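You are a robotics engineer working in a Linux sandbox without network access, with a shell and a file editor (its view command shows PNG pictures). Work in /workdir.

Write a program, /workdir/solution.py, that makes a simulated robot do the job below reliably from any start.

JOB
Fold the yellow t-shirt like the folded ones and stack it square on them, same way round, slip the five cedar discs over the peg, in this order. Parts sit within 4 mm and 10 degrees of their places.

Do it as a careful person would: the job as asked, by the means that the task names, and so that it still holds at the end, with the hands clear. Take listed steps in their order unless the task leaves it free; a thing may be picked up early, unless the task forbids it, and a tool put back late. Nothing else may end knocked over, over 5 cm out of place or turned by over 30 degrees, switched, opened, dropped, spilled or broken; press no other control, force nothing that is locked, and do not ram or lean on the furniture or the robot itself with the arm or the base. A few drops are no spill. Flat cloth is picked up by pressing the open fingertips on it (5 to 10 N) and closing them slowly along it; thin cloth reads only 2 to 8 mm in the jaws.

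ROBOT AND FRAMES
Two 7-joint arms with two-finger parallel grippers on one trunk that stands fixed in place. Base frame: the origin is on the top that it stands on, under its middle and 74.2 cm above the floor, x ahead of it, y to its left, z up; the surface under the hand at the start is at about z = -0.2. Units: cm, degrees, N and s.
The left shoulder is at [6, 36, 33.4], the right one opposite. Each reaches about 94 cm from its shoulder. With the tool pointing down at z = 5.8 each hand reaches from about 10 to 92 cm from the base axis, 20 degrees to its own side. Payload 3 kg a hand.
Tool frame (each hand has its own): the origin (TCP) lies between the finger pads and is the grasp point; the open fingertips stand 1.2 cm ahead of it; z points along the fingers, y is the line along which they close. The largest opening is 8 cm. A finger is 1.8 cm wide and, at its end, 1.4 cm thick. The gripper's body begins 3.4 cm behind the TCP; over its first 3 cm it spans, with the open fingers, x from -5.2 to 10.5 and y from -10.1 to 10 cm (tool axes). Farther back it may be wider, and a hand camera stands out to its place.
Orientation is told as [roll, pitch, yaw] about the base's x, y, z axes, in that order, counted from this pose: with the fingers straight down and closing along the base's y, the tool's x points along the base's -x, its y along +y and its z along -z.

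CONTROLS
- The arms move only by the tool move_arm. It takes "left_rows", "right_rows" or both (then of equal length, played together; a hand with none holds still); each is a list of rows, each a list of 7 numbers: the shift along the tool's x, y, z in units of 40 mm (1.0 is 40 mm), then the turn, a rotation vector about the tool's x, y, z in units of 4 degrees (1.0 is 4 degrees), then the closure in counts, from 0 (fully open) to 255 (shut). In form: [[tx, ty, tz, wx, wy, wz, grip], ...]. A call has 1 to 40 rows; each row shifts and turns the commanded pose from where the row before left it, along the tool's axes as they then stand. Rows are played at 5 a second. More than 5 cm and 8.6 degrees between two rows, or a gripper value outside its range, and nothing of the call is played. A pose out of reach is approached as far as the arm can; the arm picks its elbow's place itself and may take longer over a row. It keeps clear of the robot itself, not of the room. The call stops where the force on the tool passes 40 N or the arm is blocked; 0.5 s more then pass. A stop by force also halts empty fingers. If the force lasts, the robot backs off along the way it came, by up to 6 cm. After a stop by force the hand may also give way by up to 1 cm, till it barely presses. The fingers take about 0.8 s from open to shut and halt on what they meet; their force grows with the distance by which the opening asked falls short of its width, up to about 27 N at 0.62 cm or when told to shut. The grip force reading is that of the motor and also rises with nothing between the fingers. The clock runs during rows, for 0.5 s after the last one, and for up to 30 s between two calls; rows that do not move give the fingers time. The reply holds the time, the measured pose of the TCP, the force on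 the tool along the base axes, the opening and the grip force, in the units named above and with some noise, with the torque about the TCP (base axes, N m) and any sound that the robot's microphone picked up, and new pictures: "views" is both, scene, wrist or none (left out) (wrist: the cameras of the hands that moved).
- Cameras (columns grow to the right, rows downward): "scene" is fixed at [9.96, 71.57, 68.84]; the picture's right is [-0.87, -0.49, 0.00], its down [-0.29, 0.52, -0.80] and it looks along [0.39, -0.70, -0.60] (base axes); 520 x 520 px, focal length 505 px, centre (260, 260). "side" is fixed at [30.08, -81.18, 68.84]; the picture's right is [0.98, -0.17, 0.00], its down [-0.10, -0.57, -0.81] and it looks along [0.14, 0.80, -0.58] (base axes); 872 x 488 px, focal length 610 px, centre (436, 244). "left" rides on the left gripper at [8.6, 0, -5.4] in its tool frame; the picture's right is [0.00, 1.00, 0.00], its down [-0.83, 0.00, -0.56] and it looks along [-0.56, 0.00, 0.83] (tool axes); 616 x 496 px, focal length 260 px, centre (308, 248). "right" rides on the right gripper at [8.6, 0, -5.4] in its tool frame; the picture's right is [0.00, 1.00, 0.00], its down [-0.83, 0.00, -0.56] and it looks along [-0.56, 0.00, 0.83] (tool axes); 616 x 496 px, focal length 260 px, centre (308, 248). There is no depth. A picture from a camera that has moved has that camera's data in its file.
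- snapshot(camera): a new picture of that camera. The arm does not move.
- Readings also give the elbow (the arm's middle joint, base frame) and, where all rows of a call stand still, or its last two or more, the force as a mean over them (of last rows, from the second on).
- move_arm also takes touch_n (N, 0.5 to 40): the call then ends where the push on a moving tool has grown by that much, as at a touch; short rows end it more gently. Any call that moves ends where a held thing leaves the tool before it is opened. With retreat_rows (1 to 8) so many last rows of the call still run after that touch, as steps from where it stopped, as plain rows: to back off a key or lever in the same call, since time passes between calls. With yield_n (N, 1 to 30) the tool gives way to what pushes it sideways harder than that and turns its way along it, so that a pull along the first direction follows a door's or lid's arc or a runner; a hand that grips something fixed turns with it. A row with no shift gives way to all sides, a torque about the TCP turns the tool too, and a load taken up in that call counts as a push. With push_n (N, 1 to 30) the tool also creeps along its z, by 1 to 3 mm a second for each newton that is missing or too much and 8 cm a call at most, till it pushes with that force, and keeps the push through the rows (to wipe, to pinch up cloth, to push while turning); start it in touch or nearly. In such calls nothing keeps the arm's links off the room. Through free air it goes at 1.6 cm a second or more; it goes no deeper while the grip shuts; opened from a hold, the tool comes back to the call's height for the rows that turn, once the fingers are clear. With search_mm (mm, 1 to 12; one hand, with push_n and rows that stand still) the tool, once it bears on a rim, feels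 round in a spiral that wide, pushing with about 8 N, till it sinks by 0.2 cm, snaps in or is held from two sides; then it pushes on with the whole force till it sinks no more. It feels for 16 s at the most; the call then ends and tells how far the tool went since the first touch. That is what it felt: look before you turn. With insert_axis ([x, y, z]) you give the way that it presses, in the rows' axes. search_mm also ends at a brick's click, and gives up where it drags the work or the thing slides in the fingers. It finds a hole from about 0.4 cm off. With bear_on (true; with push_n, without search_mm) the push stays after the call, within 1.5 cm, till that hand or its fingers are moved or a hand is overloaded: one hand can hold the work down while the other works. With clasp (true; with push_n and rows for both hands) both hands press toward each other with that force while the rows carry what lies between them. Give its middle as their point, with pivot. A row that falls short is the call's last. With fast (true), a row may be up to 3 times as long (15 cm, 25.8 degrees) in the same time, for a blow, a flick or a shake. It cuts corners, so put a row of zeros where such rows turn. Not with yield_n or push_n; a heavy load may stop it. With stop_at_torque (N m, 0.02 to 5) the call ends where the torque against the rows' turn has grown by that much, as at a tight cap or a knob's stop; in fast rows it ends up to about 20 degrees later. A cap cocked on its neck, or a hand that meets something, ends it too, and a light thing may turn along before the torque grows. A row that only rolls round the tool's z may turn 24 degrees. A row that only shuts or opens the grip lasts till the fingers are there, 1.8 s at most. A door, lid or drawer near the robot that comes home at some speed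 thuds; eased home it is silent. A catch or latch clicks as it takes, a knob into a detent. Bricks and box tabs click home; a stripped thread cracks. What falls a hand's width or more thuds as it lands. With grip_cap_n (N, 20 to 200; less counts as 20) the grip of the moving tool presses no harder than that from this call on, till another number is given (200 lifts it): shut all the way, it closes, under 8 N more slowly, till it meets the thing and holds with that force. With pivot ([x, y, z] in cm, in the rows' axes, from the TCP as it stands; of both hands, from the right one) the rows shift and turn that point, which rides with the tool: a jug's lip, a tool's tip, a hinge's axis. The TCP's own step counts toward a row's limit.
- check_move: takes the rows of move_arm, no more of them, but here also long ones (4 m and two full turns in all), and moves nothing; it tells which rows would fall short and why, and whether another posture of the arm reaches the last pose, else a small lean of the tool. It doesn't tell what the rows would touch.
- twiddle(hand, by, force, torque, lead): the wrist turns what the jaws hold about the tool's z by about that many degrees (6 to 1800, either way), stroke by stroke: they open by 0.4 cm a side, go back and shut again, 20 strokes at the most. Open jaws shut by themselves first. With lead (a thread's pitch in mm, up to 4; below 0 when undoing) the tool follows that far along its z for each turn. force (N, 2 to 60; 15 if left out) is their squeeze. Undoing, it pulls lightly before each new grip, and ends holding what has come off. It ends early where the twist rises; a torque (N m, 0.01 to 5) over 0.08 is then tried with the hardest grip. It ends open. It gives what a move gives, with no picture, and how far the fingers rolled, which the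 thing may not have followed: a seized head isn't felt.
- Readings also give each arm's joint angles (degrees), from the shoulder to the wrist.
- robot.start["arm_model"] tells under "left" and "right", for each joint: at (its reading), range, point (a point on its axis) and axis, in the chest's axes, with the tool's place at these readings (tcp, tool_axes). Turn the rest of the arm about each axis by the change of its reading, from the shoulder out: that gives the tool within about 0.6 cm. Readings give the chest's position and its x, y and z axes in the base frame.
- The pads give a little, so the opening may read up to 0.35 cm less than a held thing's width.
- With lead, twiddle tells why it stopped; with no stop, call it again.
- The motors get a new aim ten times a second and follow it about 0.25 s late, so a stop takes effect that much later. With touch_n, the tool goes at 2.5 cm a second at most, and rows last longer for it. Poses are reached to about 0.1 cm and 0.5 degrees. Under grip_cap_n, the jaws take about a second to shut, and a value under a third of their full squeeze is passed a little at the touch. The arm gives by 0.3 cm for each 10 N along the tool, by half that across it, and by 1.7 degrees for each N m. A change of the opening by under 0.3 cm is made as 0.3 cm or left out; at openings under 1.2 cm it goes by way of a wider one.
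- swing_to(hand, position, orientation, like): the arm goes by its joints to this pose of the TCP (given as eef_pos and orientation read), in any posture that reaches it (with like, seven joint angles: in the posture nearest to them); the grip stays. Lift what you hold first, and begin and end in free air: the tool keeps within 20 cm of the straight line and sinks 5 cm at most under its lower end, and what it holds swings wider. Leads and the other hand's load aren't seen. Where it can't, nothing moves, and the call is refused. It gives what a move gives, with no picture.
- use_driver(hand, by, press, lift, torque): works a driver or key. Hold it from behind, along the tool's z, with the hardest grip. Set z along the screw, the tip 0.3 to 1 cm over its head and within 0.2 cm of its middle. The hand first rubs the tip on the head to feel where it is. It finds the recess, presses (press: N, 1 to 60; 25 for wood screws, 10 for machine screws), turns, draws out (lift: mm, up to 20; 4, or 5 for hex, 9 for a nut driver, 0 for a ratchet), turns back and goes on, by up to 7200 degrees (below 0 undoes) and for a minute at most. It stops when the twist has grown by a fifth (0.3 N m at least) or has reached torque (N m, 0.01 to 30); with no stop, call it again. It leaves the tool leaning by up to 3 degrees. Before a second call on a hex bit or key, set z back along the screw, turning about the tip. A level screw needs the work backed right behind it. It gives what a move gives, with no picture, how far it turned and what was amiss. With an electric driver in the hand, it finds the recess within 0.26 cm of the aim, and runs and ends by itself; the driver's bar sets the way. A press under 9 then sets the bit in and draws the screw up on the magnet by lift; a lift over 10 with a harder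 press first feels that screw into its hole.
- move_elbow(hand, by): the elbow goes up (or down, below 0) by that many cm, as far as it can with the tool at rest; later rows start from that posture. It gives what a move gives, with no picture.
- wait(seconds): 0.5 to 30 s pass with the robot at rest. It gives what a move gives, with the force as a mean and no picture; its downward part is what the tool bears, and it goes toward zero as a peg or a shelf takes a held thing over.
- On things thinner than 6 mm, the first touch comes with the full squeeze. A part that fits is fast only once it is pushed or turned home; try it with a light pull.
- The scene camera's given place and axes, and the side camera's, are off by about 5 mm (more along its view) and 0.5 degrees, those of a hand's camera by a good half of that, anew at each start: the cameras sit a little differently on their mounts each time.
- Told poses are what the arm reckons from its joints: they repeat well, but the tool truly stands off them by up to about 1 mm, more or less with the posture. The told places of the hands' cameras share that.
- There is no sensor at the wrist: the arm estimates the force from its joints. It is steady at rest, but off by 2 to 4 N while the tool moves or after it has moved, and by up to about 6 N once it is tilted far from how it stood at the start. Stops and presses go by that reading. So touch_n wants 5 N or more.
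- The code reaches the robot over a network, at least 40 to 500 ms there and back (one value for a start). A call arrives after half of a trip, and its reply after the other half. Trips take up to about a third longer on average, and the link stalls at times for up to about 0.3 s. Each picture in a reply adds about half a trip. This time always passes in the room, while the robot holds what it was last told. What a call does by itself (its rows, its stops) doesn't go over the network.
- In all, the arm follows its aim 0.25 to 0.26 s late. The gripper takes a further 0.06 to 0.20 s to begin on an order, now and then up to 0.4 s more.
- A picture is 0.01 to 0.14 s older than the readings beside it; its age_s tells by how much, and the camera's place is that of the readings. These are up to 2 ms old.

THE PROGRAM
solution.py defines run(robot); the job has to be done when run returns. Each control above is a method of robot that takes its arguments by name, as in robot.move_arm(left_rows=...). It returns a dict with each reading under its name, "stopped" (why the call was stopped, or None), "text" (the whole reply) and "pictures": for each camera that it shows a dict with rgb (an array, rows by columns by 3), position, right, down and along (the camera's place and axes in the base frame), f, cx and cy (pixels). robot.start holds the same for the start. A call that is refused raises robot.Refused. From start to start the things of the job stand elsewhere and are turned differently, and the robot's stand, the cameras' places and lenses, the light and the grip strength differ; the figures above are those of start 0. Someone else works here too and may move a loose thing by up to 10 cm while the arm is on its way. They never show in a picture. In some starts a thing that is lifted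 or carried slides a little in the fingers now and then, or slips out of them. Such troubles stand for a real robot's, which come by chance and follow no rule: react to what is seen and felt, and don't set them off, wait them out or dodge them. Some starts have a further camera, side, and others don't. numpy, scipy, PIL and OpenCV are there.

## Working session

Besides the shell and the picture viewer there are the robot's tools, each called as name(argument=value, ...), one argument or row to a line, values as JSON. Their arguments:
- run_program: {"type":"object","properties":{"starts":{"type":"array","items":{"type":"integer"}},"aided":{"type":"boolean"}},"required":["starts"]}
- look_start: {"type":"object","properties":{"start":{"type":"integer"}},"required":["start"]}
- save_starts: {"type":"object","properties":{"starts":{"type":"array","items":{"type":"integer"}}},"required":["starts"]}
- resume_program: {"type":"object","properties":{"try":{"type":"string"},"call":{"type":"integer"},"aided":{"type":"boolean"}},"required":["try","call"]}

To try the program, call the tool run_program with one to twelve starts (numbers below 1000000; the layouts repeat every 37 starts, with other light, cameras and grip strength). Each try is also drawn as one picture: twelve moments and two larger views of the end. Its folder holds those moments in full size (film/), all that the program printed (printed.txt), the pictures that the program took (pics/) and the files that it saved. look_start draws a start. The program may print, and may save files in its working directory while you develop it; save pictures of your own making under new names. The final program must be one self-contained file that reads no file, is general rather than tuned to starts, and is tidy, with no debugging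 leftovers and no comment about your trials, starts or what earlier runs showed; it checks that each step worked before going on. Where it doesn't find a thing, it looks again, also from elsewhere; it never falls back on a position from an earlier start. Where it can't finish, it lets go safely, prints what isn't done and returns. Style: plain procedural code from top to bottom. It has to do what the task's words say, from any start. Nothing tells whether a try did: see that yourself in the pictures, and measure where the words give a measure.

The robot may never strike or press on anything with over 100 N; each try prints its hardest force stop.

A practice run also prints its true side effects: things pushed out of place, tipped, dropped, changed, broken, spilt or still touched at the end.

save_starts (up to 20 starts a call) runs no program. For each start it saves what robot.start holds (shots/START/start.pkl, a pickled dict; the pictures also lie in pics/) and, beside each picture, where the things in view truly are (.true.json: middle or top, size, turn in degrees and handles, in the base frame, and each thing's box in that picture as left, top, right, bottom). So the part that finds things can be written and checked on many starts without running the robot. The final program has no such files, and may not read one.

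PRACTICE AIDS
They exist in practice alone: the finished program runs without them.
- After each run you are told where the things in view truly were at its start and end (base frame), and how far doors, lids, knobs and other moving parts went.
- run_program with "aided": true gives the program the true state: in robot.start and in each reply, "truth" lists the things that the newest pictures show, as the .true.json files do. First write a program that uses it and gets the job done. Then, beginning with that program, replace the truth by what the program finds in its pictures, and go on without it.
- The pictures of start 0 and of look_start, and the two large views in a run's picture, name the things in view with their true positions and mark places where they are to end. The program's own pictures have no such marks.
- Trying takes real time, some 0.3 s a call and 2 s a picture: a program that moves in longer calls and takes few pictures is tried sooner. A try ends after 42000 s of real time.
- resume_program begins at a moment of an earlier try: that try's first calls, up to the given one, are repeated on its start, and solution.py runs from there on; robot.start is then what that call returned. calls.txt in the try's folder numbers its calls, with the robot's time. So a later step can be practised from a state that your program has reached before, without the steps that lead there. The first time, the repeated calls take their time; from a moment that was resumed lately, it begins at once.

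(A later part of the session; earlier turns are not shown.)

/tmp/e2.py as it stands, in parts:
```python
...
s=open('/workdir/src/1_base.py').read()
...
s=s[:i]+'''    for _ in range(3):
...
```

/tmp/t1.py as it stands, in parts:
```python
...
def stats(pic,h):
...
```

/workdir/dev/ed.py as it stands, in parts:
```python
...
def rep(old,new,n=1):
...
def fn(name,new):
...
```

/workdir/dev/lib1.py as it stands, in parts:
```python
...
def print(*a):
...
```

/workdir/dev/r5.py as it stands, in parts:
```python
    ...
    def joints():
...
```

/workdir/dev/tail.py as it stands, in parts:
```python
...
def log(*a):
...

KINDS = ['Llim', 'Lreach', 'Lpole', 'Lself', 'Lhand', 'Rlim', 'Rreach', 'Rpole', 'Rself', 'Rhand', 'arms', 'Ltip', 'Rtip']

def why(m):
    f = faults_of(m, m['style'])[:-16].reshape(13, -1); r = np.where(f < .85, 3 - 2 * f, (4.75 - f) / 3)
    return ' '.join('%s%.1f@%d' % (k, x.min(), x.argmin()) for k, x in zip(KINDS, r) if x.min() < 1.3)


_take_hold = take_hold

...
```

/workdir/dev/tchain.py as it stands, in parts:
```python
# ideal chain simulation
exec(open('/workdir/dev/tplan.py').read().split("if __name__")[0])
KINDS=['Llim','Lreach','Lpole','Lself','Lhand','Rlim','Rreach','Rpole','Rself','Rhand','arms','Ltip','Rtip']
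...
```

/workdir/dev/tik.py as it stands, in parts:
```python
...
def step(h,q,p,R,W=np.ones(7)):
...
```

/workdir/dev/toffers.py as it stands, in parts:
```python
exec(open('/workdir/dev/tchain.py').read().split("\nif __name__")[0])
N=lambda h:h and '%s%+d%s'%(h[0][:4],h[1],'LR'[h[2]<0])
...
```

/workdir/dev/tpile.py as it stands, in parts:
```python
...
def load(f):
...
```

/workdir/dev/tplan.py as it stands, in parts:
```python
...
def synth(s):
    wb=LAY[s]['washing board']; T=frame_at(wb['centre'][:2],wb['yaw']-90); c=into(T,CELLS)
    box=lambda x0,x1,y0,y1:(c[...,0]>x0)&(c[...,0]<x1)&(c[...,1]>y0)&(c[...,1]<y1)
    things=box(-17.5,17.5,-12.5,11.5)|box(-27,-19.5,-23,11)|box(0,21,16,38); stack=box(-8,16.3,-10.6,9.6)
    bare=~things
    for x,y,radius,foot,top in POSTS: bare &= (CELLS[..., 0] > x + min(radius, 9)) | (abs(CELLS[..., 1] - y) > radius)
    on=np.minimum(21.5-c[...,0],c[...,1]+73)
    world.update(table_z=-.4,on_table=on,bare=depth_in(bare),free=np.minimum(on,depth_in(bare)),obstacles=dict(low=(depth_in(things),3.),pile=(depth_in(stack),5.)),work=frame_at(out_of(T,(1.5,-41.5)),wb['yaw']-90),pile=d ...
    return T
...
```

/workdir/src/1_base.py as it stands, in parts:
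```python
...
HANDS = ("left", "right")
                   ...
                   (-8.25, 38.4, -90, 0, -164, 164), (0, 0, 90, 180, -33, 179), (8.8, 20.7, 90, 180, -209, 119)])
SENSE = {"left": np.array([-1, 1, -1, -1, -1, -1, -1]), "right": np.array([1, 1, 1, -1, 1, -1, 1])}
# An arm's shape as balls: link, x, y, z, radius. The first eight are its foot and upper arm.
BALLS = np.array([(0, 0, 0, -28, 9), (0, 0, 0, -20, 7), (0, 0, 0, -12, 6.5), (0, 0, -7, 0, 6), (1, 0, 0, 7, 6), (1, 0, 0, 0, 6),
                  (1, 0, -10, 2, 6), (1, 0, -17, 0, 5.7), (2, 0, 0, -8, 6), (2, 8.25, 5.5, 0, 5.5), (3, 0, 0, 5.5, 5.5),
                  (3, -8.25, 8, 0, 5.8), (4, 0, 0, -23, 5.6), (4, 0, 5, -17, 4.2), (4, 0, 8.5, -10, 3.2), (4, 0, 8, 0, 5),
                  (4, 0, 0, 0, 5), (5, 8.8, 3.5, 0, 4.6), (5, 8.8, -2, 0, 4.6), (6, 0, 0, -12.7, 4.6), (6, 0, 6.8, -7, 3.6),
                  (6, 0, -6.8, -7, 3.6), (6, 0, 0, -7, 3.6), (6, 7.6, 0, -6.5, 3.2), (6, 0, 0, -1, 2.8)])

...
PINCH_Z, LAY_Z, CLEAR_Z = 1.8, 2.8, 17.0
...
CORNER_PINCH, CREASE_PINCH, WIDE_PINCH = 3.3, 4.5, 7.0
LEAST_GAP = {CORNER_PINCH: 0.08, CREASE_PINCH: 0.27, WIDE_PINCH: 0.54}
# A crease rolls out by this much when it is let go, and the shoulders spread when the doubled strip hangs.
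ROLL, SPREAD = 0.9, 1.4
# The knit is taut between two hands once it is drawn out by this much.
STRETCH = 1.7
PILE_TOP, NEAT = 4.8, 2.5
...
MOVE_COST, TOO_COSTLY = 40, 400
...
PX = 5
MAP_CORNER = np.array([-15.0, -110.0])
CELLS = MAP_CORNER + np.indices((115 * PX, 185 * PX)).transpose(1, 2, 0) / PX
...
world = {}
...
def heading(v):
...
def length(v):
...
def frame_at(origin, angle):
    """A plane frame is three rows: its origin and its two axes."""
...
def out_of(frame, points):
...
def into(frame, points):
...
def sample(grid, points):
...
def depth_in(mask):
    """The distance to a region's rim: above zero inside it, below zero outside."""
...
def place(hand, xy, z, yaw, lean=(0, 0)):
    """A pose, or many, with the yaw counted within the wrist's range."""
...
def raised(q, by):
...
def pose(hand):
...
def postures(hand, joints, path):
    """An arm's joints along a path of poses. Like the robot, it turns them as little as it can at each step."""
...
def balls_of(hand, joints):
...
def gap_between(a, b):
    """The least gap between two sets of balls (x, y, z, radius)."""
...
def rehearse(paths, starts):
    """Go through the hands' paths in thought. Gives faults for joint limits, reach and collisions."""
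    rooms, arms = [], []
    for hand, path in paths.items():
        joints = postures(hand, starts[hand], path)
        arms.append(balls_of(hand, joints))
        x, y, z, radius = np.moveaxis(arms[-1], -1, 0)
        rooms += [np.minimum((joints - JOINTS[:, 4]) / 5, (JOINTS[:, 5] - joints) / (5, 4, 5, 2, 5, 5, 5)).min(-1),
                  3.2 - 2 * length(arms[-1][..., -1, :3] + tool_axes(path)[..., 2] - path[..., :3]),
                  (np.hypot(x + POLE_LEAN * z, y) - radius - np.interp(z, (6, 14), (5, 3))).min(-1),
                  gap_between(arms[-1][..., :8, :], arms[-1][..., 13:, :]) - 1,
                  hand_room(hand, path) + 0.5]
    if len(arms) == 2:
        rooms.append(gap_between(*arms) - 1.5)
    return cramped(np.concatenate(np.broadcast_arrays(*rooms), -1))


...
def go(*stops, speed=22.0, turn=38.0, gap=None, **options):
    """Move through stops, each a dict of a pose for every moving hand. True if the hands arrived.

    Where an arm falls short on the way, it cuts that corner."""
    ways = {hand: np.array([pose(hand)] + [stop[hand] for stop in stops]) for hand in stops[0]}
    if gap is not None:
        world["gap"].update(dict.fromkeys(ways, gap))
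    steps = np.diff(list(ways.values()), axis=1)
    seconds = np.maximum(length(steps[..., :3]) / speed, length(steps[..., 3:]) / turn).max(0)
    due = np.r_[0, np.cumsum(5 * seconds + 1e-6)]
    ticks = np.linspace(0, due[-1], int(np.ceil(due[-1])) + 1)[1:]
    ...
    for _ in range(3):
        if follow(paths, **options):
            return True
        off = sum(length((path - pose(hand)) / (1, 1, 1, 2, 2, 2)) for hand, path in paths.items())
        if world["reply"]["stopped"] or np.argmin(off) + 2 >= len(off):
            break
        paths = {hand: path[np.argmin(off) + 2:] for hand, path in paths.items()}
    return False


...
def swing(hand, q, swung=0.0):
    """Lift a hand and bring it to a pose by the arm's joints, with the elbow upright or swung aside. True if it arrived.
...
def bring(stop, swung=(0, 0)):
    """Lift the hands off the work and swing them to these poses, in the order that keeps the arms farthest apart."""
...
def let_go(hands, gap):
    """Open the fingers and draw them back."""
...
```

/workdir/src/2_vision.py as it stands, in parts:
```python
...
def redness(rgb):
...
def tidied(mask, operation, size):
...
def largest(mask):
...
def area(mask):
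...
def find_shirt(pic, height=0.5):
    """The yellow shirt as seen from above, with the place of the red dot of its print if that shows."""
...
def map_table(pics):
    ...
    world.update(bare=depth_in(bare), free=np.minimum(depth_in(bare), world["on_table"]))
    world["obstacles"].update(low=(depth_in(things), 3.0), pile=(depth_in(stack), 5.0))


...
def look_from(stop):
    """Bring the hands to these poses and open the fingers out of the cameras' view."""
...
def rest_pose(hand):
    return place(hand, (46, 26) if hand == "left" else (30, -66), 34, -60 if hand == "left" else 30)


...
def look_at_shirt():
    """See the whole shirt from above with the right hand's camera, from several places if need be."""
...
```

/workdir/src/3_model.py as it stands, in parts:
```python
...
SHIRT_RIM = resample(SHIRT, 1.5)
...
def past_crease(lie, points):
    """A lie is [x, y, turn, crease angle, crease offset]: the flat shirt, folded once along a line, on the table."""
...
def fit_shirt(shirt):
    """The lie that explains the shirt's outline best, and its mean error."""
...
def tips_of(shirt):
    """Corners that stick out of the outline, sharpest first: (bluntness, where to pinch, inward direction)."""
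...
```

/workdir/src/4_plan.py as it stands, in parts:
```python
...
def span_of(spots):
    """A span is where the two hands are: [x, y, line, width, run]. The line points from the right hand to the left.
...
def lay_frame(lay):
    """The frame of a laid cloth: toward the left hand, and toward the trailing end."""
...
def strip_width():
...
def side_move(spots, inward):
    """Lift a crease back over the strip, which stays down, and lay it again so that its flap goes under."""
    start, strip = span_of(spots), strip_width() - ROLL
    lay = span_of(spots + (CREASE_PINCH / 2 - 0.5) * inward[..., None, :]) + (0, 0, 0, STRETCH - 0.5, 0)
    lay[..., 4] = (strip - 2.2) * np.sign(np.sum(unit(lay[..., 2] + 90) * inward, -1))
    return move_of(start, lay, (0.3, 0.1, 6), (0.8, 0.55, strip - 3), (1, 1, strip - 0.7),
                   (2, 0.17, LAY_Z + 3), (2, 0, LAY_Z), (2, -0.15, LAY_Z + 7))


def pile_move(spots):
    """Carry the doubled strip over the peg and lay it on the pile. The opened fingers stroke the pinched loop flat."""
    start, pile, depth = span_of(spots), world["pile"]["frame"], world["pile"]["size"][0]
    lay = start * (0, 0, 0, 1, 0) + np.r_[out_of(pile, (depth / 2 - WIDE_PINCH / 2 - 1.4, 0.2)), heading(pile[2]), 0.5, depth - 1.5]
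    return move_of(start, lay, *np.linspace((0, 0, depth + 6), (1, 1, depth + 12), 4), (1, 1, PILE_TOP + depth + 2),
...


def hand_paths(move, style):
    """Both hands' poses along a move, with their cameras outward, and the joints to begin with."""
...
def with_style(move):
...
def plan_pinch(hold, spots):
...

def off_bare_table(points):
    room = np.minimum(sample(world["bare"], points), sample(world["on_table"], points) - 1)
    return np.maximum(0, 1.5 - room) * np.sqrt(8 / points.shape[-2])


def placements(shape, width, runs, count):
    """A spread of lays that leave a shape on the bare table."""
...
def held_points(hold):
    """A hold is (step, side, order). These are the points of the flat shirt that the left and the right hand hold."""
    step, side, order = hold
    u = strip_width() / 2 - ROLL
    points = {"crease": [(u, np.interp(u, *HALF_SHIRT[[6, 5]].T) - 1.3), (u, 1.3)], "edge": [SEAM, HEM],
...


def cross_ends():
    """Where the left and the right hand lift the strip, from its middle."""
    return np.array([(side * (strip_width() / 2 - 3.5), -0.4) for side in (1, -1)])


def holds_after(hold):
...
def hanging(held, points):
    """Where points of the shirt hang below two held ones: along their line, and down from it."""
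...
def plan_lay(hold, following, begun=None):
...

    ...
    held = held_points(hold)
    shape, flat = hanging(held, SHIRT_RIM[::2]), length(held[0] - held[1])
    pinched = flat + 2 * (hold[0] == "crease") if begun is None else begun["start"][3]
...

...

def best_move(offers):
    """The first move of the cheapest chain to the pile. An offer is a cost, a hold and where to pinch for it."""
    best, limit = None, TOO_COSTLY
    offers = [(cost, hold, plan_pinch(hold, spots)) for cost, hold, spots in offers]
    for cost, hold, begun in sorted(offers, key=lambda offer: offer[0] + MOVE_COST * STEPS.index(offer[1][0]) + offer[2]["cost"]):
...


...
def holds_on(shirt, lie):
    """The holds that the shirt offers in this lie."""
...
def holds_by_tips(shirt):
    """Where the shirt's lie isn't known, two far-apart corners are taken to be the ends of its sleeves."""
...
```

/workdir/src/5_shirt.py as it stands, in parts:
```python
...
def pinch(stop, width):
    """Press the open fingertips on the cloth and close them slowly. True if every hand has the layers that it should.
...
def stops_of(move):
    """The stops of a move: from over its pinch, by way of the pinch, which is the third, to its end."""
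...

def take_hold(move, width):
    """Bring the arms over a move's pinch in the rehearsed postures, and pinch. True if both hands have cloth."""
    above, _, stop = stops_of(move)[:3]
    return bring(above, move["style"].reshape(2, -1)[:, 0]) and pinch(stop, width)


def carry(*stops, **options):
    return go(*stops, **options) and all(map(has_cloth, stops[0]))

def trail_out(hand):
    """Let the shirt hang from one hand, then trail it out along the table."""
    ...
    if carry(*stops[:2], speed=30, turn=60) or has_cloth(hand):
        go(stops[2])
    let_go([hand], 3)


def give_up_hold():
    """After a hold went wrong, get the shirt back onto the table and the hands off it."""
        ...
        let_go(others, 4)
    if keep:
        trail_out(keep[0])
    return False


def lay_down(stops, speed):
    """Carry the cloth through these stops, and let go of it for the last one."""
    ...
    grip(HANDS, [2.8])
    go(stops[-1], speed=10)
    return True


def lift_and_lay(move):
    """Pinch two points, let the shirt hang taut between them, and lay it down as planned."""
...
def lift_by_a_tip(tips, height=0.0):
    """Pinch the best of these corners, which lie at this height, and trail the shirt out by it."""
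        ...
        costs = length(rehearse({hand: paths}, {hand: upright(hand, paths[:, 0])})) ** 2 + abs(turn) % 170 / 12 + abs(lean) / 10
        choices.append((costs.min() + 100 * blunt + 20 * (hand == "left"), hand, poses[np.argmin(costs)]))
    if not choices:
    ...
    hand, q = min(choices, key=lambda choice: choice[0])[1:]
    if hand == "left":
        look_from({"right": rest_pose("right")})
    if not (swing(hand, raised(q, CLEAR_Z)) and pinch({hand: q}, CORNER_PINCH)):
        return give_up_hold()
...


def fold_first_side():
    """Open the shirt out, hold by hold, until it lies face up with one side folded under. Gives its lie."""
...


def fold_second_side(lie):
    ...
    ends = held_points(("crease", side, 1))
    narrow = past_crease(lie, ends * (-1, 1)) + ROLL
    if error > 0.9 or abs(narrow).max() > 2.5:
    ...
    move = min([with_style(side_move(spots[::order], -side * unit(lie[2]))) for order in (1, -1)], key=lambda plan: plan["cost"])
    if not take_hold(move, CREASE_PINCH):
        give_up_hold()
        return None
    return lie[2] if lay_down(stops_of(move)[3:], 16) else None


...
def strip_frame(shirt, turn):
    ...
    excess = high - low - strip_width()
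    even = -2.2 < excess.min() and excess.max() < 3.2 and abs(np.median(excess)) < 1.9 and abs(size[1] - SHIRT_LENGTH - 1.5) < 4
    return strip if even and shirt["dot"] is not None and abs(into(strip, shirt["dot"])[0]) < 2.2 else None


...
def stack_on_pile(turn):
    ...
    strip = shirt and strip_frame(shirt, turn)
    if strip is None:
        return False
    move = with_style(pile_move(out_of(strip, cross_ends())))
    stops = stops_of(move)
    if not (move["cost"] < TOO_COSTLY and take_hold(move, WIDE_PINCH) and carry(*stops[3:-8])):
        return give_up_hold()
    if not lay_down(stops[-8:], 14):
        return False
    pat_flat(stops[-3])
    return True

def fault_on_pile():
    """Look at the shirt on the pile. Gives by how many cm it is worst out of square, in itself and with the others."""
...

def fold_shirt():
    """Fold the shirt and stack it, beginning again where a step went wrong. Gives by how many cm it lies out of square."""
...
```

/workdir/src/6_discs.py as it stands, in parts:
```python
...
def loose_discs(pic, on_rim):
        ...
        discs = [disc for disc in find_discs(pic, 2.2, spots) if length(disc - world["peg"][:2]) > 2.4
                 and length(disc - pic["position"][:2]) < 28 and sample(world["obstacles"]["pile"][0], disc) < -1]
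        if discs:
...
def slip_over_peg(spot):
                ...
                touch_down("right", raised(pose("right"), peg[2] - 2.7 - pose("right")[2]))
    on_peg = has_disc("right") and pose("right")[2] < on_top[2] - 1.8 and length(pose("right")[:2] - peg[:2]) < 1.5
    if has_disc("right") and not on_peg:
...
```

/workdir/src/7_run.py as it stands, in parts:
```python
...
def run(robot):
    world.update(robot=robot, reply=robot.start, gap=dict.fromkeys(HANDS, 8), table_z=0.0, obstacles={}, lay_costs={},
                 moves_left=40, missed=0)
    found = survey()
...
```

```bash
cd /workdir && grep -n "locate_peg\|slip_over\|touch True z [6-9]\|touch True z 1[01]\|touch False z [6-9]\|went since" runs/040_start435/log.txt | cut -c1-210; for s in 407 413 416 420 424 436 439 409; do echo $s $(grep -c "went since" runs/040_start$s/log.txt) $(grep -c "slip_over_peg False" runs/040_start$s/log.txt) $(grep locate_peg runs/040_start$s/log.txt | cut -c14-150 | tail -1); done
```

```text
62:[427.9 1988] locate_peg True [26.15, 1.03, 9.23] {'centre': [40.3, -1.7, 4.4], 'yaw': 79.0, 'foot_top_z': [-0.4, 9.2]}
75:[479.5 2038]    touch True z 10.78 [26.11, 1.05] [1.1, -0.6, 1.4] 3.55
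77:[483.7 2046]    touch False z 9.44 [26.11, 1.0] [2.3, -0.7, 1.9] 3.55
78:[487.1 2051]    touch False z 6.89 [26.14, 1.02] [1.0, 0.3, 0.3] 3.55
79:[489.2 2053]    slip_over_peg True [8.0, 5.55]
92:[542.4 2105]    touch False z 9.85 [26.18, 1.0] [0.9, 0.8, 3.2] 3.48
93:[543.3 2107]    touch False z 9.83 [26.08, 1.02] [1.3, 0.5, 3.0] 3.48
94:[547.0 2112]    touch False z 6.82 [26.13, 1.01] [0.7, -0.6, 4.1] 3.48
95:[549.5 2114]    slip_over_peg True [8.0, 5.57]
109:[606.6 2163]    touch False z 9.75 [26.11, 1.01] [3.5, -1.3, 1.6] 3.55
110:[607.5 2163]    touch False z 9.76 [26.11, 1.01] [3.5, -1.6, 1.5] 3.55
111:[611.1 2167]    touch False z 6.98 [26.19, 1.06] [2.4, -0.8, 1.3] 3.55
112:[613.3 2169]    slip_over_peg True [8.0, 5.64]
126:[669.0 2221]    touch True z 10.98 [26.21, 1.06] [0.7, -0.5, 5.3] 3.53
128:[672.5 2231]    touch True z 10.91 [26.2, 1.13] [1.0, 0.6, -0.5] 3.53
129:[677.4 2247]    remark: ['the right tool went since the first touch: [0.02, -0.13, -1.26]', 'stopped in row 8 (right hand): it sank and bears again, or is held from two sides'] [8.0, 3.51] [[-97, -39, -3, 1
131:[678.6 2251]    touch True z 9.57 [26.17, 0.97] [-0.3, -0.1, 1.1] 3.51
132:[679.8 2254]    touch True z 9.56 [26.17, 0.96] [-0.3, -0.1, 1.1] 3.51
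133:[681.0 2258]    touch True z 9.55 [26.17, 0.96] [-0.3, 0.3, 1.1] 3.51
140:[707.9 2291] locate_peg True [26.03, 1.12, 9.23] {'centre': [40.2, -1.6, 4.4], 'yaw': 79.0, 'foot_top_z': [-0.4, 9.2]}
141:[707.9 2291]    slip_over_peg False [8.0, 7.96]
149:[737.5 2317]    touch True z 10.93 [26.11, 1.11] [1.7, -0.9, -0.8] 3.46
151:[741.0 2326]    touch True z 10.88 [26.1, 1.08] [1.7, -0.9, -0.7] 3.46
152:[746.5 2343]    remark: ['the right tool went since the first touch: [-0.01, 0.02, -3.86]', 'stopped in row 8 (right hand): it sank and bears again, or is held from two sides'] [8.0, 3.46] [[-97, -39, -3, 1
154:[748.9 2346]    slip_over_peg True [8.0, 5.57]
160:[764.1 2357] locate_peg True [25.98, 1.47, 9.23] {'centre': [40.2, -1.5, 4.4], 'yaw': 79.0, 'foot_top_z': [-0.4, 9.2]}
173:[815.8 2401]    touch True z 10.98 [25.98, 1.46] [1.9, 0.0, -0.4] 3.55
175:[819.6 2414]    touch True z 10.60 [25.93, 1.52] [2.0, 1.8, -1.2] 3.53
176:[837.2 2557]    remark: ['the right tool went since the first touch: [0.1, -0.02, -0.08]'] [8.0, 3.51] []
178:[838.5 2561]    touch True z 10.01 [26.06, 1.37] [2.1, 3.7, -0.2] 3.51
179:[839.9 2566]    touch True z 9.99 [26.02, 1.26] [1.4, 2.0, 0.0] 3.51
180:[841.2 2570]    touch True z 9.99 [26.02, 1.25] [1.1, 1.7, 0.0] 3.51
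187:[867.7 2601] locate_peg True [26.04, 1.25, 9.23] {'centre': [40.2, -1.7, 4.4], 'yaw': 79.0, 'foot_top_z': [-0.4, 9.2]}
188:[867.7 2601]    slip_over_peg False [8.0, 8.0]
196:[884.1 2614] locate_peg True [26.02, 1.24, 9.23] {'centre': [40.2, -1.7, 4.4], 'yaw': 79.0, 'foot_top_z': [-0.4, 9.2]}
203:[912.4 2638]    touch True z 11.09 [26.01, 1.21] [0.6, -1.3, 4.6] 3.53
205:[915.9 2648]    touch True z 11.09 [26.01, 1.23] [0.4, 0.2, 2.3] 3.53
206:[921.9 2668]    remark: ['the right tool went since the first touch: [0.02, -0.35, -2.4]', 'stopped in row 8 (right hand): it sank and bears again, or is held from two sides'] [8.0, 3.53] [[-97, -39, -3, 15
208:[924.5 2672]    slip_over_peg True [8.0, 5.62]
214:[939.7 2683] locate_peg True [25.97, 1.1, 9.23] {'centre': [40.2, -1.7, 4.4], 'yaw': 79.0, 'foot_top_z': [-0.4, 9.2]}
407 0 0 locate_peg True [36.48, 20.36, 9.13] {'centre': [50.9, 21.6, 4.3], 'yaw': 96.0, 'foot_top_z': [-0.5, 9.1]}
413 0 1 locate_peg True [22.24, 1.79, 9.23] {'centre': [36.7, 0.8, 4.4], 'yaw': 86.0, 'foot_top_z': [-0.4, 9.2]}
416 0 0 locate_peg True [20.57, -0.19, 9.3] {'centre': [35.0, -1.7, 4.5], 'yaw': 84.0, 'foot_top_z': [-0.3, 9.3]}
420 0 0 locate_peg True [19.39, 12.34, 8.85] {'centre': [33.7, 13.3, 4.1], 'yaw': 93.0, 'foot_top_z': [-0.7, 8.9]}
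424 0 0 locate_peg True [42.97, 26.32, 9.01] {'centre': [57.1, 23.1, 4.2], 'yaw': 78.0, 'foot_top_z': [-0.6, 9.0]}
436 0 0 locate_peg True [40.36, 23.68, 8.98] {'centre': [53.0, 16.6, 4.2], 'yaw': 60.0, 'foot_top_z': [-0.6, 9.0]}
439 0 0 locate_peg True [37.32, 2.05, 8.73] {'centre': [51.8, 1.5, 3.9], 'yaw': 88.0, 'foot_top_z': [-0.9, 8.7]}
409 0 0 locate_peg True [24.46, 2.97, 9.53] {'centre': [37.4, 13.6, 4.7], 'yaw': 99.0, 'foot_top_z': [-0.1, 9.5]}
```

```bash
cd /workdir && cat > /tmp/t5.py <<'E'
import sys,re,glob,pickle,os,numpy as np
exec(''.join(open(f).read() for f in sorted(glob.glob('/workdir/src/*.py'))))
rows=[]
for d in sorted(glob.glob('runs/040_start*')):
    world.update(pickle.load(open(d+'/world.pkl','rb')))
    txt=open(d+'/log.txt').read()
    for blk in re.split(r'\] look o',txt)[1:]:
        n=blk[:2]
        if not os.path.exists(d+'/m%s.pkl'%n) or 'closed' not in blk: continue
        m=pickle.load(open(d+'/m%s.pkl'%n,'rb')); P,J=hand_paths(m,m['style'])
        for h in HANDS:
            j=postures(h,J[h],P[h])[2]; b=balls_of(h,j)
            rows.append((j[3],d[-3:],n,h[0],j.round().astype(int).tolist(),'self %.1f'%gap_between(b[:8],b[13:]),'STOP' if '(%s hand): the force'%h in blk else ''))
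print(len(rows))
for r in sorted(rows)[::-1][:45]: print(*r[1:])
E
python3 /tmp/t5.py; grep -h "stop" runs/040_start*/printed.txt | head; sed -n 1,5p runs/040_start413/calls.txt | cut -c1-300
```

```text
304
431 04 r [-98, 14, 31, 170, -4, 18, -158] self 8.6 
428 12 r [-73, 17, 30, 169, 6, 14, -156] self 10.2 
431 14 r [-83, 15, 30, 165, 32, 15, -158] self 11.3 STOP
428 16 r [-70, 17, 27, 165, 27, 15, -161] self 11.3 
413 07 r [-49, 18, 11, 165, 2, -1, -122] self 11.8 
431 08 r [-74, 15, 23, 165, 36, 15, -162] self 11.9 
413 17 r [-57, 17, 27, 164, 34, 12, -157] self 12.0 STOP
416 16 r [-64, 16, 20, 163, 43, 13, -161] self 12.2 STOP
436 13 l [59, 22, -3, 163, -7, -11, 4] self 12.7 
416 08 r [-53, 15, 11, 163, 27, 14, -166] self 14.1 
428 07 r [-60, 18, 21, 163, 36, 5, -152] self 13.0 
436 04 r [-45, 16, 9, 163, 33, 13, -168] self 14.2 
416 12 r [-72, 16, 19, 163, 46, 16, -164] self 11.8 STOP
413 16 r [-58, 16, 13, 162, 28, 16, -165] self 14.5 STOP
435 04 r [-78, 16, 10, 162, 19, 15, -167] self 14.1 
428 22 r [-60, 17, 18, 162, 49, 16, -165] self 11.7 
436 10 r [-43, 16, 10, 161, 36, 20, -168] self 13.4 
416 06 r [-79, 17, 18, 161, 53, 12, -159] self 12.5 
436 11 l [29, 23, 18, 161, 30, -10, -47] self 11.1 
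436 03 l [53, 25, 10, 161, 11, -17, -16] self 12.8 
413 19 r [-42, 17, 7, 160, 49, 12, -162] self 13.9 
435 08 r [-43, 17, 10, 160, 45, 10, -156] self 14.6 
409 07 r [-45, 16, 9, 160, 47, 14, -160] self 14.2 
409 11 r [-36, 17, 7, 158, 58, 15, -158] self 13.9 
409 15 r [-62, 21, 19, 158, 1, 4, -99] self 14.0 STOP
431 06 r [-66, 17, 8, 157, 17, 20, -164] self 15.9 
428 09 r [-46, 19, 6, 157, 43, 16, -161] self 16.0 
413 04 r [-62, 18, 6, 157, 43, 17, -159] self 16.2 
409 29 r [18, 21, -3, 157, -26, -3, 25] self 12.8 
409 09 r [-43, 18, 7, 156, 58, 15, -154] self 15.3 
436 12 l [10, 30, 40, 156, 58, -19, -77] self 10.5 
424 22 l [55, 27, 6, 156, 6, -18, -9] self 14.8 
420 07 r [74, 21, 1, 155, 59, 6, 39] self 15.9 
424 24 r [52, 28, -27, 155, -39, -15, 53] self 12.5 
413 13 r [-54, 19, 11, 155, 12, 20, -161] self 16.0 
420 06 r [-50, 19, 8, 155, 41, 17, -157] self 17.2 
436 03 r [-29, 23, 28, 155, 19, 11, -132] self 16.1 
420 09 r [-12, 20, 8, 155, 48, 10, -146] self 17.1 
436 14 r [64, 29, -25, 154, -30, -18, 43] self 13.4 
409 17 r [-13, 19, 7, 154, 42, 16, -151] self 18.0 
420 10 r [39, 26, -23, 154, -44, -11, 59] self 12.5 
420 04 r [-47, 20, 7, 153, 40, 18, -156] self 18.2 
436 09 l [77, 23, -4, 153, -38, 0, 56] self 18.4 
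424 14 r [-19, 20, 7, 153, 53, 15, -151] self 17.3 
435 07 r [-53, 20, 6, 153, 30, 20, -158] self 18.0 
1 2.0 s swing_to
2 4.4 s swing_to
3 4.8 s snapshot
4 6.7 s swing_to
5 8.8 s swing_to
```

```bash
cd /workdir && cp -r src /tmp/src040 && cat > /tmp/e1.py <<'E'
exec(open('/workdir/dev/ed.py').read())
rep('''BALLS = np.array([(0, 0, 0, -28, 9), (0, 0, 0, -20, 7), (0, 0, 0, -12, 6.5), (0, 0, -7, 0, 6), (1, 0, 0, 7, 6), (1, 0, 0, 0, 6),
                  (1, 0, -10, 2, 6), (1, 0, -17, 0, 5.7), (2, 0, 0, -8, 6), (2, 8.25, 5.5, 0, 5.5), (3, 0, 0, 5.5, 5.5),
                  (3, -8.25, 8, 0, 5.8), (4, 0, 0, -23, 5.6), (4, 0, 5, -17, 4.2), (4, 0, 8.5, -10, 3.2), (4, 0, 8, 0, 5),
                  (4, 0, 0, 0, 5), (5, 8.8, 3.5, 0, 4.6), (5, 8.8, -2, 0, 4.6), (6, 0, 0, -12.7, 4.6), (6, 0, 6.8, -7, 3.6),
                  (6, 0, -6.8, -7, 3.6), (6, 0, 0, -7, 3.6), (6, 7.6, 0, -6.5, 3.2), (6, 0, 0, -1, 2.8)])''',
'''BALLS = np.array([(0, 0, 0, -28, 11), (0, 0, 0, -20, 7), (0, 0, 0, -12, 6.5), (0, 0, -7, 0, 6.4), (1, 0, 0, 7, 6.7), (1, 0, 0, 0, 6),
                  (1, 0, -10, 2, 6), (1, 0, -17, 0, 5.7), (2, 0, 0, -8, 6), (2, 8.25, 5.5, 0, 5.5), (3, 0, 0, 5.5, 5.5),
                  (3, -8.25, 8, 0, 5.8), (4, 0, 0, -23, 5.6), (4, 0, 5, -17, 4.6), (4, 0, 8.5, -10, 4.3), (4, 0, 8, 0, 5.5),
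                  (4, 0, 0, 0, 5), (5, 8.8, 3.5, 0, 4.6), (5, 8.8, -2, 0, 4.6), (6, 0, 0, -12.7, 4.6), (6, 0, 6.8, -7, 4.3),
                  (6, 0, -6.8, -7, 4.3), (6, -1.4, 0, -6, 3.6), (6, 8, 0, -6.5, 4.6), (6, 0, 0, -1, 2.8)])''')
E
python3 /tmp/e1.py; python3 dev/blk.py 040 | cut -c1-135 | sed 's/gap \[[^]]*\]//'
```

```text
407 264.4  stretched to 3 l row 4 robot's body  tcp [  7 -20   9] pole 5.0@12 z48 self 24.7 arms 1.9@21,0 [ 73  28  16 
409 382.2  stretched to 3 l row 2 he other arm  tcp [ 19 -22  16] pole 6.9@12 z52 self 23.9 arms 1.4@18,4 [ 91  21 -13 
409 583.3  stretched to 3 l row 3 robot's body  tcp [ 20 -18   7] pole 5.8@10 z57 self 24.4 arms 0.9@21,0 [ 91  29 -14 
409 1479.3 REFUSED [17.6, r row 4 he other arm  tcp [19 13 19] pole 0.8@14 z44 self 18.7 arms 0.8@17,7 [ 75  10   6 130 
413 135.5  stretched to 4 l row 3 robot's body  tcp [ 13 -22   7] pole 4.1@11 z53 self 24.2 arms 1.1@21,0 [ 91  30  -9 
416 483.8  stretched to 4 l row 4 robot's body  tcp [ 18 -24   9] pole 4.0@11 z53 self 23.7 arms -0.1@21,0 [ 96  32 -18
416 572.5  stretched to 3 l row 2 he other arm  tcp [ 16 -24  16] pole 16.2@21 z22 self 24.8 arms 2.5@20,4 [ 29  34  51
416 687.2  REFUSED [32.0, l row 6 he other arm  tcp [ 31 -37  18] pole 20.6@0 z5 self 31.4 arms 2.1@15,14 [ 34  71  70  
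416 1093.5 REFUSED [7.6,  r row 4 robot's body  tcp [ 8 -6 18] pole -4.2@15 z39 self 16.2 arms 10.0@17,8 [ 82  -5   3 15
420 462.4  pinch True [(' l row 29 robot's body  tcp [32 19 11] pole 20.6@0 z5 self 3.3 arms 5.5@22,22 [-83  20  94 174
420 774.0  REFUSED [7.8,  r row 4 he other arm  tcp [11 16 18] pole -1.8@14 z46 self 20.2 arms 1.3@17,7 [ 81   9   3 13
420 828.7  REFUSED [3.3,  l row 3 robot's body  tcp [ 6 13 18] pole -4.8@17 z37 self 9.6 arms 17.5@17,8 [ 98 -19   0 16
420 862.9  REFUSED [7.8,  l row 4 robot's body  tcp [ 9  7 18] pole -2.1@21 z22 self 16.8 arms 10.3@17,7 [ 83   0   2 1
421 143.8  pinch True [(' r row 12 is stretched  tcp [ 82 -15  33] pole 20.4@4 z33 self 29.0 arms 25.0@9,21 [   9   60 
421 370.8  pinch True [(' l row 15 robot's body  tcp [30 32 12] pole 20.6@0 z5 self 3.8 arms 3.1@22,22 [-121   35  110 
421 395.8  REFUSED [31.0, r row 5 he other arm  tcp [31 14 39] pole 9.7@14 z57 self 20.2 arms 0.9@23,21 [  73   -8   -7  
421 402.5  REFUSED [29.2, r row 3 he other arm  tcp [31 13 26] pole 13.1@14 z52 self 22.3 arms 2.7@21,21 [ 65   7  -2 123
421 446.8  REFUSED [31.1, r row 5 he other arm  tcp [32 14 39] pole 10.2@14 z57 self 20.0 arms 0.5@23,21 [  72   -8   -7 
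421 569.3  REFUSED [29.2, r row 1 he other arm  tcp [31 14 27] pole 13.0@14 z53 self 22.4 arms 1.8@21,21 [ 67   6  -4 123
424 569.8  MOVE fold cost l row 4 he other arm  tcp [ 53 -13   8] pole 20.6@0 z5 self 29.9 arms 3.7@22,22 [ -6  74  66 
431 136.9  stretched to 4 l row 10 robot's body  tcp [ 16 -21   7] pole 6.0@10 z56 self 25.1 arms -0.5@21,0 [ 86  30  -7
431 449.4  stretched to 4 l row 1 he other arm  tcp [ 18 -24  13] pole 5.7@11 z56 self 23.7 arms 0.6@18,4 [ 91  26 -12 
431 671.2  REFUSED [30.0, l row 6 he other arm  tcp [ 30 -37  18] pole 20.6@0 z5 self 31.3 arms 1.5@15,14 [ 34  68  68  7
431 732.5  stretched to 4 l row 2 he other arm  tcp [ 17 -25  15] pole 6.0@12 z51 self 23.5 arms 0.6@18,4 [ 90  23 -10 
431 947.3  REFUSED [28.1, l row 5 he other arm  tcp [ 30 -33  20] pole 20.6@0 z5 self 30.5 arms 0.4@15,14 [ 33  54  58  
431 995.0  stretched to 4 l row 3 robot's body  tcp [ 18 -25   8] pole 4.7@10 z55 self 24.3 arms 1.1@17,4 [ 86  34  -7 
431 1062.3 stretched to 3 l row 10 robot's body  tcp [  6 -17  12] pole 1.4@23 z15 self 24.0 arms 5.7@15,4 [ 42  27  48
431 1064.1 stretched to 3 l row 1 robot's body  tcp [  3 -17  10] pole 1.4@23 z13 self 25.0 arms 4.2@15,4 [ 30  48  66 
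431 1102.4 REFUSED [8.2,  l row 5 robot's body  tcp [10 -8 19] pole 1.2@23 z24 self 17.0 arms 5.5@21,4 [ 73  -3  12 148 
431 1159.4 REFUSED [8.2,  l row 5 robot's body  tcp [ 9 -8 18] pole 0.5@23 z24 self 16.6 arms 5.8@21,4 [132  -3 -46 148 
436 121.4  stretched to 4 l row 11 robot's body  tcp [  1 -20   3] pole 2.5@12 z44 self 25.9 arms 0.9@22,0 [ 76  38  20
436 177.2  stretched to 5 l row 8 robot's body  tcp [10 -8 12] pole -2.5@23 z15 self 20.1 arms 11.3@21,0 [ 59   9  26 1
436 200.0  fit 1.15 face  r row 4 robot's body  tcp [ 8 -3  6] pole 0.9@22 z11 self 10.8 arms 19.7@21,0 [ 84   9   1 166 
436 374.2  stretched to 5 l row 10 robot's body  tcp [ 8 -9  8] pole 0.4@21 z13 self 22.1 arms 6.2@17,4 [ 38  27  48 13
```

```bash
cd /workdir && cat > /tmp/e2.py <<'E'
exec(open('/workdir/dev/ed.py').read())
rep("(6, -1.4, 0, -6, 3.6)","(6, -2.2, 0, -6, 3.6)")
rep("""                  gap_between(arms[-1][..., :8, :], arms[-1][..., 13:, :]) - 1,
""","""                  gap_between(arms[-1][..., :8, :], arms[-1][..., 13:, :]) - 2.5,
                  np.where(path[..., 2] < world["table_z"] + PINCH_Z + 0.3, (STEADY_ELBOW - joints[..., 3]) / 6, 3),
""")
rep('''SENSE = {"left"''','''# An elbow that is bent more than this makes the hand press unsteadily.
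STEADY_ELBOW = 163
SENSE = {"left"''')
rep("KINDS = ['Llim', 'Lreach', 'Lpole', 'Lself', 'Lhand', 'Rlim', 'Rreach', 'Rpole', 'Rself', 'Rhand',","KINDS = ['Llim', 'Lreach', 'Lpole', 'Lself', 'Lbent', 'Lhand', 'Rlim', 'Rreach', 'Rpole', 'Rself', 'Rbent', 'Rhand',")
rep("[:-16].reshape(13, -1)","[:-16].reshape(15, -1)")
s=open('/workdir/dev/tchain.py').read().replace("'Lself',","'Lself','Lbent',").replace("'Rself',","'Rself','Rbent',").replace("reshape(13,","reshape(15,"); open('/workdir/dev/tchain.py','w').write(s)
s=open('/workdir/dev/tplan.py').read().replace("pile=(depth_in(stack),5.)","pile=(depth_in(stack)+1.2,6.3)").replace("missed=0","missed=0,tried=[],creases=0"); open('/workdir/dev/tplan.py','w').write(s)
# A3
rep("pile=(depth_in(stack), 5.0))","pile=(depth_in(stack) + 1.2, PILE_TOP + 1.5))")
rep('sample(world["obstacles"]["pile"][0], disc) < -1]','sample(world["obstacles"]["pile"][0], disc) < 0]')
# A1
fn("off_bare_table",'''
def off_bare_table(points):
    bare = sample(world["bare"], points)
    room = np.minimum(bare, sample(world["on_table"], points) - 1)
    return (np.maximum(0, 1.5 - room) + 3 * np.maximum(0, -bare)) * np.sqrt(8 / points.shape[-2])
''')
rep("shape, flat = hanging(held, SHIRT_RIM[::2]), length","shape, flat = hanging(held, np.vstack([SHIRT_RIM[::2], np.linspace(*held, 12)])), length")
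# D
rep('''# A crease rolls out by this much when it is let go, and the shoulders spread when the doubled strip hangs.
ROLL, SPREAD = 0.9, 1.4
''','''# The strip is made this much narrower than the pile, as its shoulders spread when it hangs doubled.
SPREAD = 1.8
''')
rep("start, strip = span_of(spots), strip_width() - ROLL","start, strip = span_of(spots), strip_width()")
rep("(1, 1, strip - 0.7)","(1, 1, strip - 0.9)")
rep("u = strip_width() / 2 - ROLL","u = strip_width() / 2")
rep("narrow = past_crease(lie, ends * (-1, 1)) + ROLL","narrow = past_crease(lie, ends * (-1, 1))")
rep("WIDE_PINCH / 2 - 1.4, 0.2)","WIDE_PINCH / 2 - 1.1, 0.2)")
fn("cross_ends",'''
def cross_ends():
    """Where the left and the right hand lift the strip, from its middle. After a miss, that is nearer its sides."""
    return np.array([(side * (5.1 + 0.5 * world["missed"]), -0.6) for side in (1, -1)])
''')
rep("even = -2.2 < excess.min() and excess.max() < 3.2 and abs(np.median(excess)) < 1.9 and","even = -2.4 < excess.min() and excess.max() < 3 and abs(np.median(excess)) < 1.8 and")
# B
rep('''        if world["reply"]["stopped"] or np.argmin(off) + 2 >= len(off):
            break
        paths = {hand: path[np.argmin(off) + 2:] for hand, path in paths.items()}''','''        if world["reply"]["stopped"] or len(off) == 1:
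            break
        paths = {hand: path[min(np.argmin(off) + 2, len(off) - 1):] for hand, path in paths.items()}''')
fn("take_hold",'''
def take_hold(move, width):
    """Bring the arms over a move's pinch in the rehearsed postures, and pinch. True if both hands have cloth."""
    above, _, stop = stops_of(move)[:3]
    world["tried"] += stop.items()
    bring(above, move["style"].reshape(2, -1)[:, 0])
    return all(length(pose(hand) - q) < 9 for hand, q in above.items()) and pinch(stop, width)
''')
# F
rep('''    return place(hand, (46, 26) if hand == "left" else (30, -66), 34, -60 if hand == "left" else 30)''','''    return place(hand, (40, 52) if hand == "left" else (30, -66), 34, -30 if hand == "left" else 30)''')
# C
rep('''def best_move(offers):''','''def wariness(hand, spot):
    """A cost for the times that a hand has gone for this spot in vain."""
    return 15 * sum(other == hand and length(q[:2] - spot) < 5 for other, q in world["tried"]) ** 2


def best_move(offers):''')
rep("offers = [(cost, hold, plan_pinch(hold, spots)) for cost, hold, spots in offers]","offers = [(cost + sum(map(wariness, HANDS, spots)), hold, plan_pinch(hold, spots)) for cost, hold, spots in offers]")
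rep('''100 * blunt + 20 * (hand == "left"), hand''','''100 * blunt + 20 * (hand == "left") + wariness(hand, point), hand''')
rep('''    if hand == "left":
        look_from({"right": rest_pose("right")})
    if not (swing(hand, raised(q, CLEAR_Z))''','''    world["tried"].append((hand, q))
    if hand == "left":
        look_from({"right": rest_pose("right")})
    if not (swing(hand, raised(q, CLEAR_Z))''')
rep('''        go(stops[2])
    let_go([hand], 3)''','''        go(stops[2])
        world["tried"].clear()
    let_go([hand], 3)''')
rep('''    go(stops[-1], speed=10)
    return True''','''    go(stops[-1], speed=10)
    world["tried"].clear()
    return True''')
fn("fold_first_side",'''
def next_move(shirt, done):
    """The best move with both hands, if there is one. After three creases that led nowhere, it starts over at the sleeves."""
    error, lie = fit_shirt(shirt)
    offers = holds_on(shirt, lie) if error < 0.75 else []
    move = best_move([(cost + MOVE_COST * done[-4:-1].count(hold[0]), hold, spots) for cost, hold, spots in offers
                      if world["creases"] < 3 or hold[0] == "sleeves"])
    return best_move(holds_by_tips(shirt)) if move is None and done[-2:] != ["sleeves", "sleeves"] else move


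def fold_first_side():
    """Open the shirt out, hold by hold, until it lies face up with one side folded under. Gives its lie."""
    done = []
    while world["moves_left"] > 0:
        world["moves_left"] -= 1
        shirt = look_at_shirt()
        if shirt is None:
            return None
        on_pile = CELLS[np.minimum(shirt["depth"], depth_in(world["pile"]["mask"])) > 2.8]
        if len(on_pile):
            lift_by_a_tip([(0, min(on_pile, key=sum), world["pile"]["frame"][2])], PILE_TOP + 0.4)
            continue
        move = next_move(shirt, done)
        done.append(move["hold"][0] if move else "trail")
        world["creases"] = 0 if done[-1] in ("trail", "sleeves") else world["creases"] + (done[-1] == "crease")
        if move is None:
            lift_by_a_tip(tips_of(shirt))
        elif lift_and_lay(move) and done[-1] == "crease":
            held = held_points(move["hold"])
            turn = move["lay"][2] - heading(held[0] - held[1])
            origin = out_of(frame_at(out_of(lay_frame(move["lay"]), (0, -1)), turn), -held.mean(0))
            return np.r_[origin, turn, 90 - 90 * move["hold"][1], abs(held[0, 0])]
    return None
''')
fn("fold_shirt",'''
def persisting(step, argument):
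    """Do a step, and again where it went for a hold in vain. Gives None if it didn't get done."""
    for attempt in range(3):
        outcome = None if argument is None else step(argument)
        if outcome is not None or len(world["tried"]) <= 2 * attempt:
            break
    return outcome


def fold_shirt():
    """Fold the shirt and stack it, beginning again where a step went wrong. Gives by how many cm it lies out of square."""
    fault, allowed = np.inf, NEAT - 0.7
    while fault > allowed and world["moves_left"] > 12 * np.isfinite(fault):
        stacked = persisting(stack_on_pile, persisting(fold_second_side, fold_first_side()))
        fault, allowed = (fault_on_pile(), min(NEAT, allowed + 0.25)) if stacked else (np.inf, allowed)
    return fault
''')
rep('''    if strip is None:
        return False
    move = with_style(pile_move(out_of(strip, cross_ends())))
    stops = stops_of(move)
    if not (move["cost"] < TOO_COSTLY and take_hold(move, WIDE_PINCH) and carry(*stops[3:-8])):
        return give_up_hold()
    if not lay_down(stops[-8:], 14):
        return False
''','''    if strip is None:
        return None
    move = with_style(pile_move(out_of(strip, cross_ends())))
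    stops = stops_of(move)
    if not (move["cost"] < TOO_COSTLY and take_hold(move, WIDE_PINCH) and carry(*stops[3:-8])):
        return give_up_hold()
    if not lay_down(stops[-8:], 14):
        return None
''')
rep('''    if keep:
        trail_out(keep[0])
    return False
''','''    if keep:
        trail_out(keep[0])
''')
rep('''    if not take_hold(move, CREASE_PINCH):
        give_up_hold()
        return None
''','''    if not take_hold(move, CREASE_PINCH):
        return give_up_hold()
''')
rep("moves_left=40, missed=0)","moves_left=40, missed=0, creases=0, tried=[])")
# G
rep("pose(\"right\")[2] < on_top[2] - 1.8 and","pose(\"right\")[2] < on_top[2] - 0.9 and")
E
python3 /tmp/e2.py; grep -n "ROLL" src/*.py dev/tail.py
```

```text
(no output)
```

```bash
cd /workdir && cat > /tmp/e3.py <<'E'
exec(open('/workdir/dev/ed.py').read())
fn("persisting",'''
def persisting(step, argument):
    """Do a step, and again where it went for a hold in vain. Gives None if it didn't get done."""
    for _ in range(3):
        outcome = None if argument is None else step(argument)
        if outcome is not None or not world["tried"]:
            break
    return outcome
''')
rep('''and abs(into(strip, shirt["dot"])[0]) < 2.2 else None''','''and all(abs(into(strip, shirt["dot"]) - (0, 10)) < (2.2, 4)) else None''')
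E
python3 /tmp/e3.py
cat > /tmp/t6.py <<'E'
import sys,re,glob,pickle,os,numpy as np
exec(''.join(open(f).read() for f in sorted(glob.glob('/workdir/src/*.py'))))
tiles=[];n=0;stats=[]
for d in sorted(glob.glob('runs/040_start*')):
    world.update(pickle.load(open(d+'/world.pkl','rb')))
    for f in sorted(glob.glob(d+'/o*.pkl'))[:24]:
        pic,t=pickle.load(open(f,'rb')); s=find_shirt(pic)
        if not s: continue
        rgb,mask=s['rgb'],s['mask']
        red = (redness(rgb) - np.median(redness(rgb)[mask])) * (mask & (rgb[..., 0] > 0.75 * np.median(rgb[..., 0][mask])))
        op=cv2.erode(red.astype(np.float32),cv2.getStructuringElement(cv2.MORPH_ELLIPSE,(7,7)))
        dot = largest(tidied(red > max(0.14, red.max() / 2), cv2.MORPH_OPEN, 1.2))
        pk=CELLS[np.unravel_index(op.argmax(),op.shape)]; n+=1
        if s['dot'] is not None: stats.append((d[-3:],f[-6:-4],round(float(op.max()),2),round(area(dot)),round(length(pk-s['dot']),1)))
        if s['dot'] is not None and (length(pk-s['dot'])>2.5 or area(dot)>22 or op.max()<.2):
            im=np.clip(rgb[...,::-1],0,255).astype('uint8').copy(); c=((s['dot']-MAP_CORNER)*PX)[::-1]
            cv2.circle(im,tuple(map(int,c)),2,(255,0,0),-1); im=cv2.getRectSubPix(im,(150,150),tuple(map(float,c))); cv2.putText(im,'%s %s %.2f %d'%stats[-1][:4],(2,12),0,.4,(0,0,0)); tiles.append(im)
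print(n,len(stats),len(tiles))
for k in sorted({s[0] for s in stats}): print(k,[s[2] for s in stats if s[0]==k][:9],[s[3] for s in stats if s[0]==k][:9])
tiles=tiles[:24]; tiles+=[0*tiles[0]]*(-len(tiles)%6); cv2.imwrite('view/dots.jpg',np.vstack([np.hstack(tiles[i:i+6]) for i in range(0,len(tiles),6)]))
E
python3 /tmp/t6.py
```

```text
218 136 6
407 [0.31, 0.51, 0.46, 0.29, 0.31, 0.33, 0.31, 0.34] [6, 12, 12, 12, 13, 14, 15, 22]
409 [0.3, 0.4, 0.24, 0.22, 0.39, 0.41, 0.35, 0.26, 0.29] [14, 12, 13, 11, 10, 16, 11, 13, 14]
413 [0.36, 0.33, 0.3, 0.33, 0.34, 0.37, 0.27, 0.36, 0.35] [11, 15, 16, 17, 33, 22, 22, 14, 7]
416 [0.33, 0.38, 0.38, 0.38, 0.38, 0.34, 0.33, 0.36, 0.37] [9, 16, 15, 15, 11, 15, 15, 16, 21]
420 [0.21, 0.32, 0.34, 0.34, 0.25] [13, 15, 13, 17, 22]
421 [0.33, 0.44, 0.45, 0.47, 0.29, 0.23, 0.29, 0.25, 0.29] [11, 15, 16, 17, 22, 10, 20, 15, 20]
424 [0.32, 0.23, 0.24, 0.28, 0.34, 0.34, 0.25, 0.28, 0.28] [12, 13, 13, 13, 12, 13, 4, 14, 13]
428 [0.23, 0.34, 0.36, 0.36, 0.35, 0.39, 0.44, 0.44, 0.38] [5, 14, 16, 17, 17, 14, 12, 12, 15]
431 [0.31, 0.43, 0.28, 0.29, 0.28, 0.24, 0.2, 0.32, 0.26] [13, 10, 10, 6, 13, 12, 4, 9, 15]
435 [0.2, 0.29, 0.27, 0.3, 0.31, 0.31, 0.25] [3, 4, 5, 15, 15, 17, 22]
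436 [0.31, 0.33, 0.33, 0.31, 0.3, 0.3] [12, 14, 13, 14, 16, 21]
439 [0.29, 0.3, 0.27, 0.28, 0.33] [9, 16, 16, 16, 23]
```

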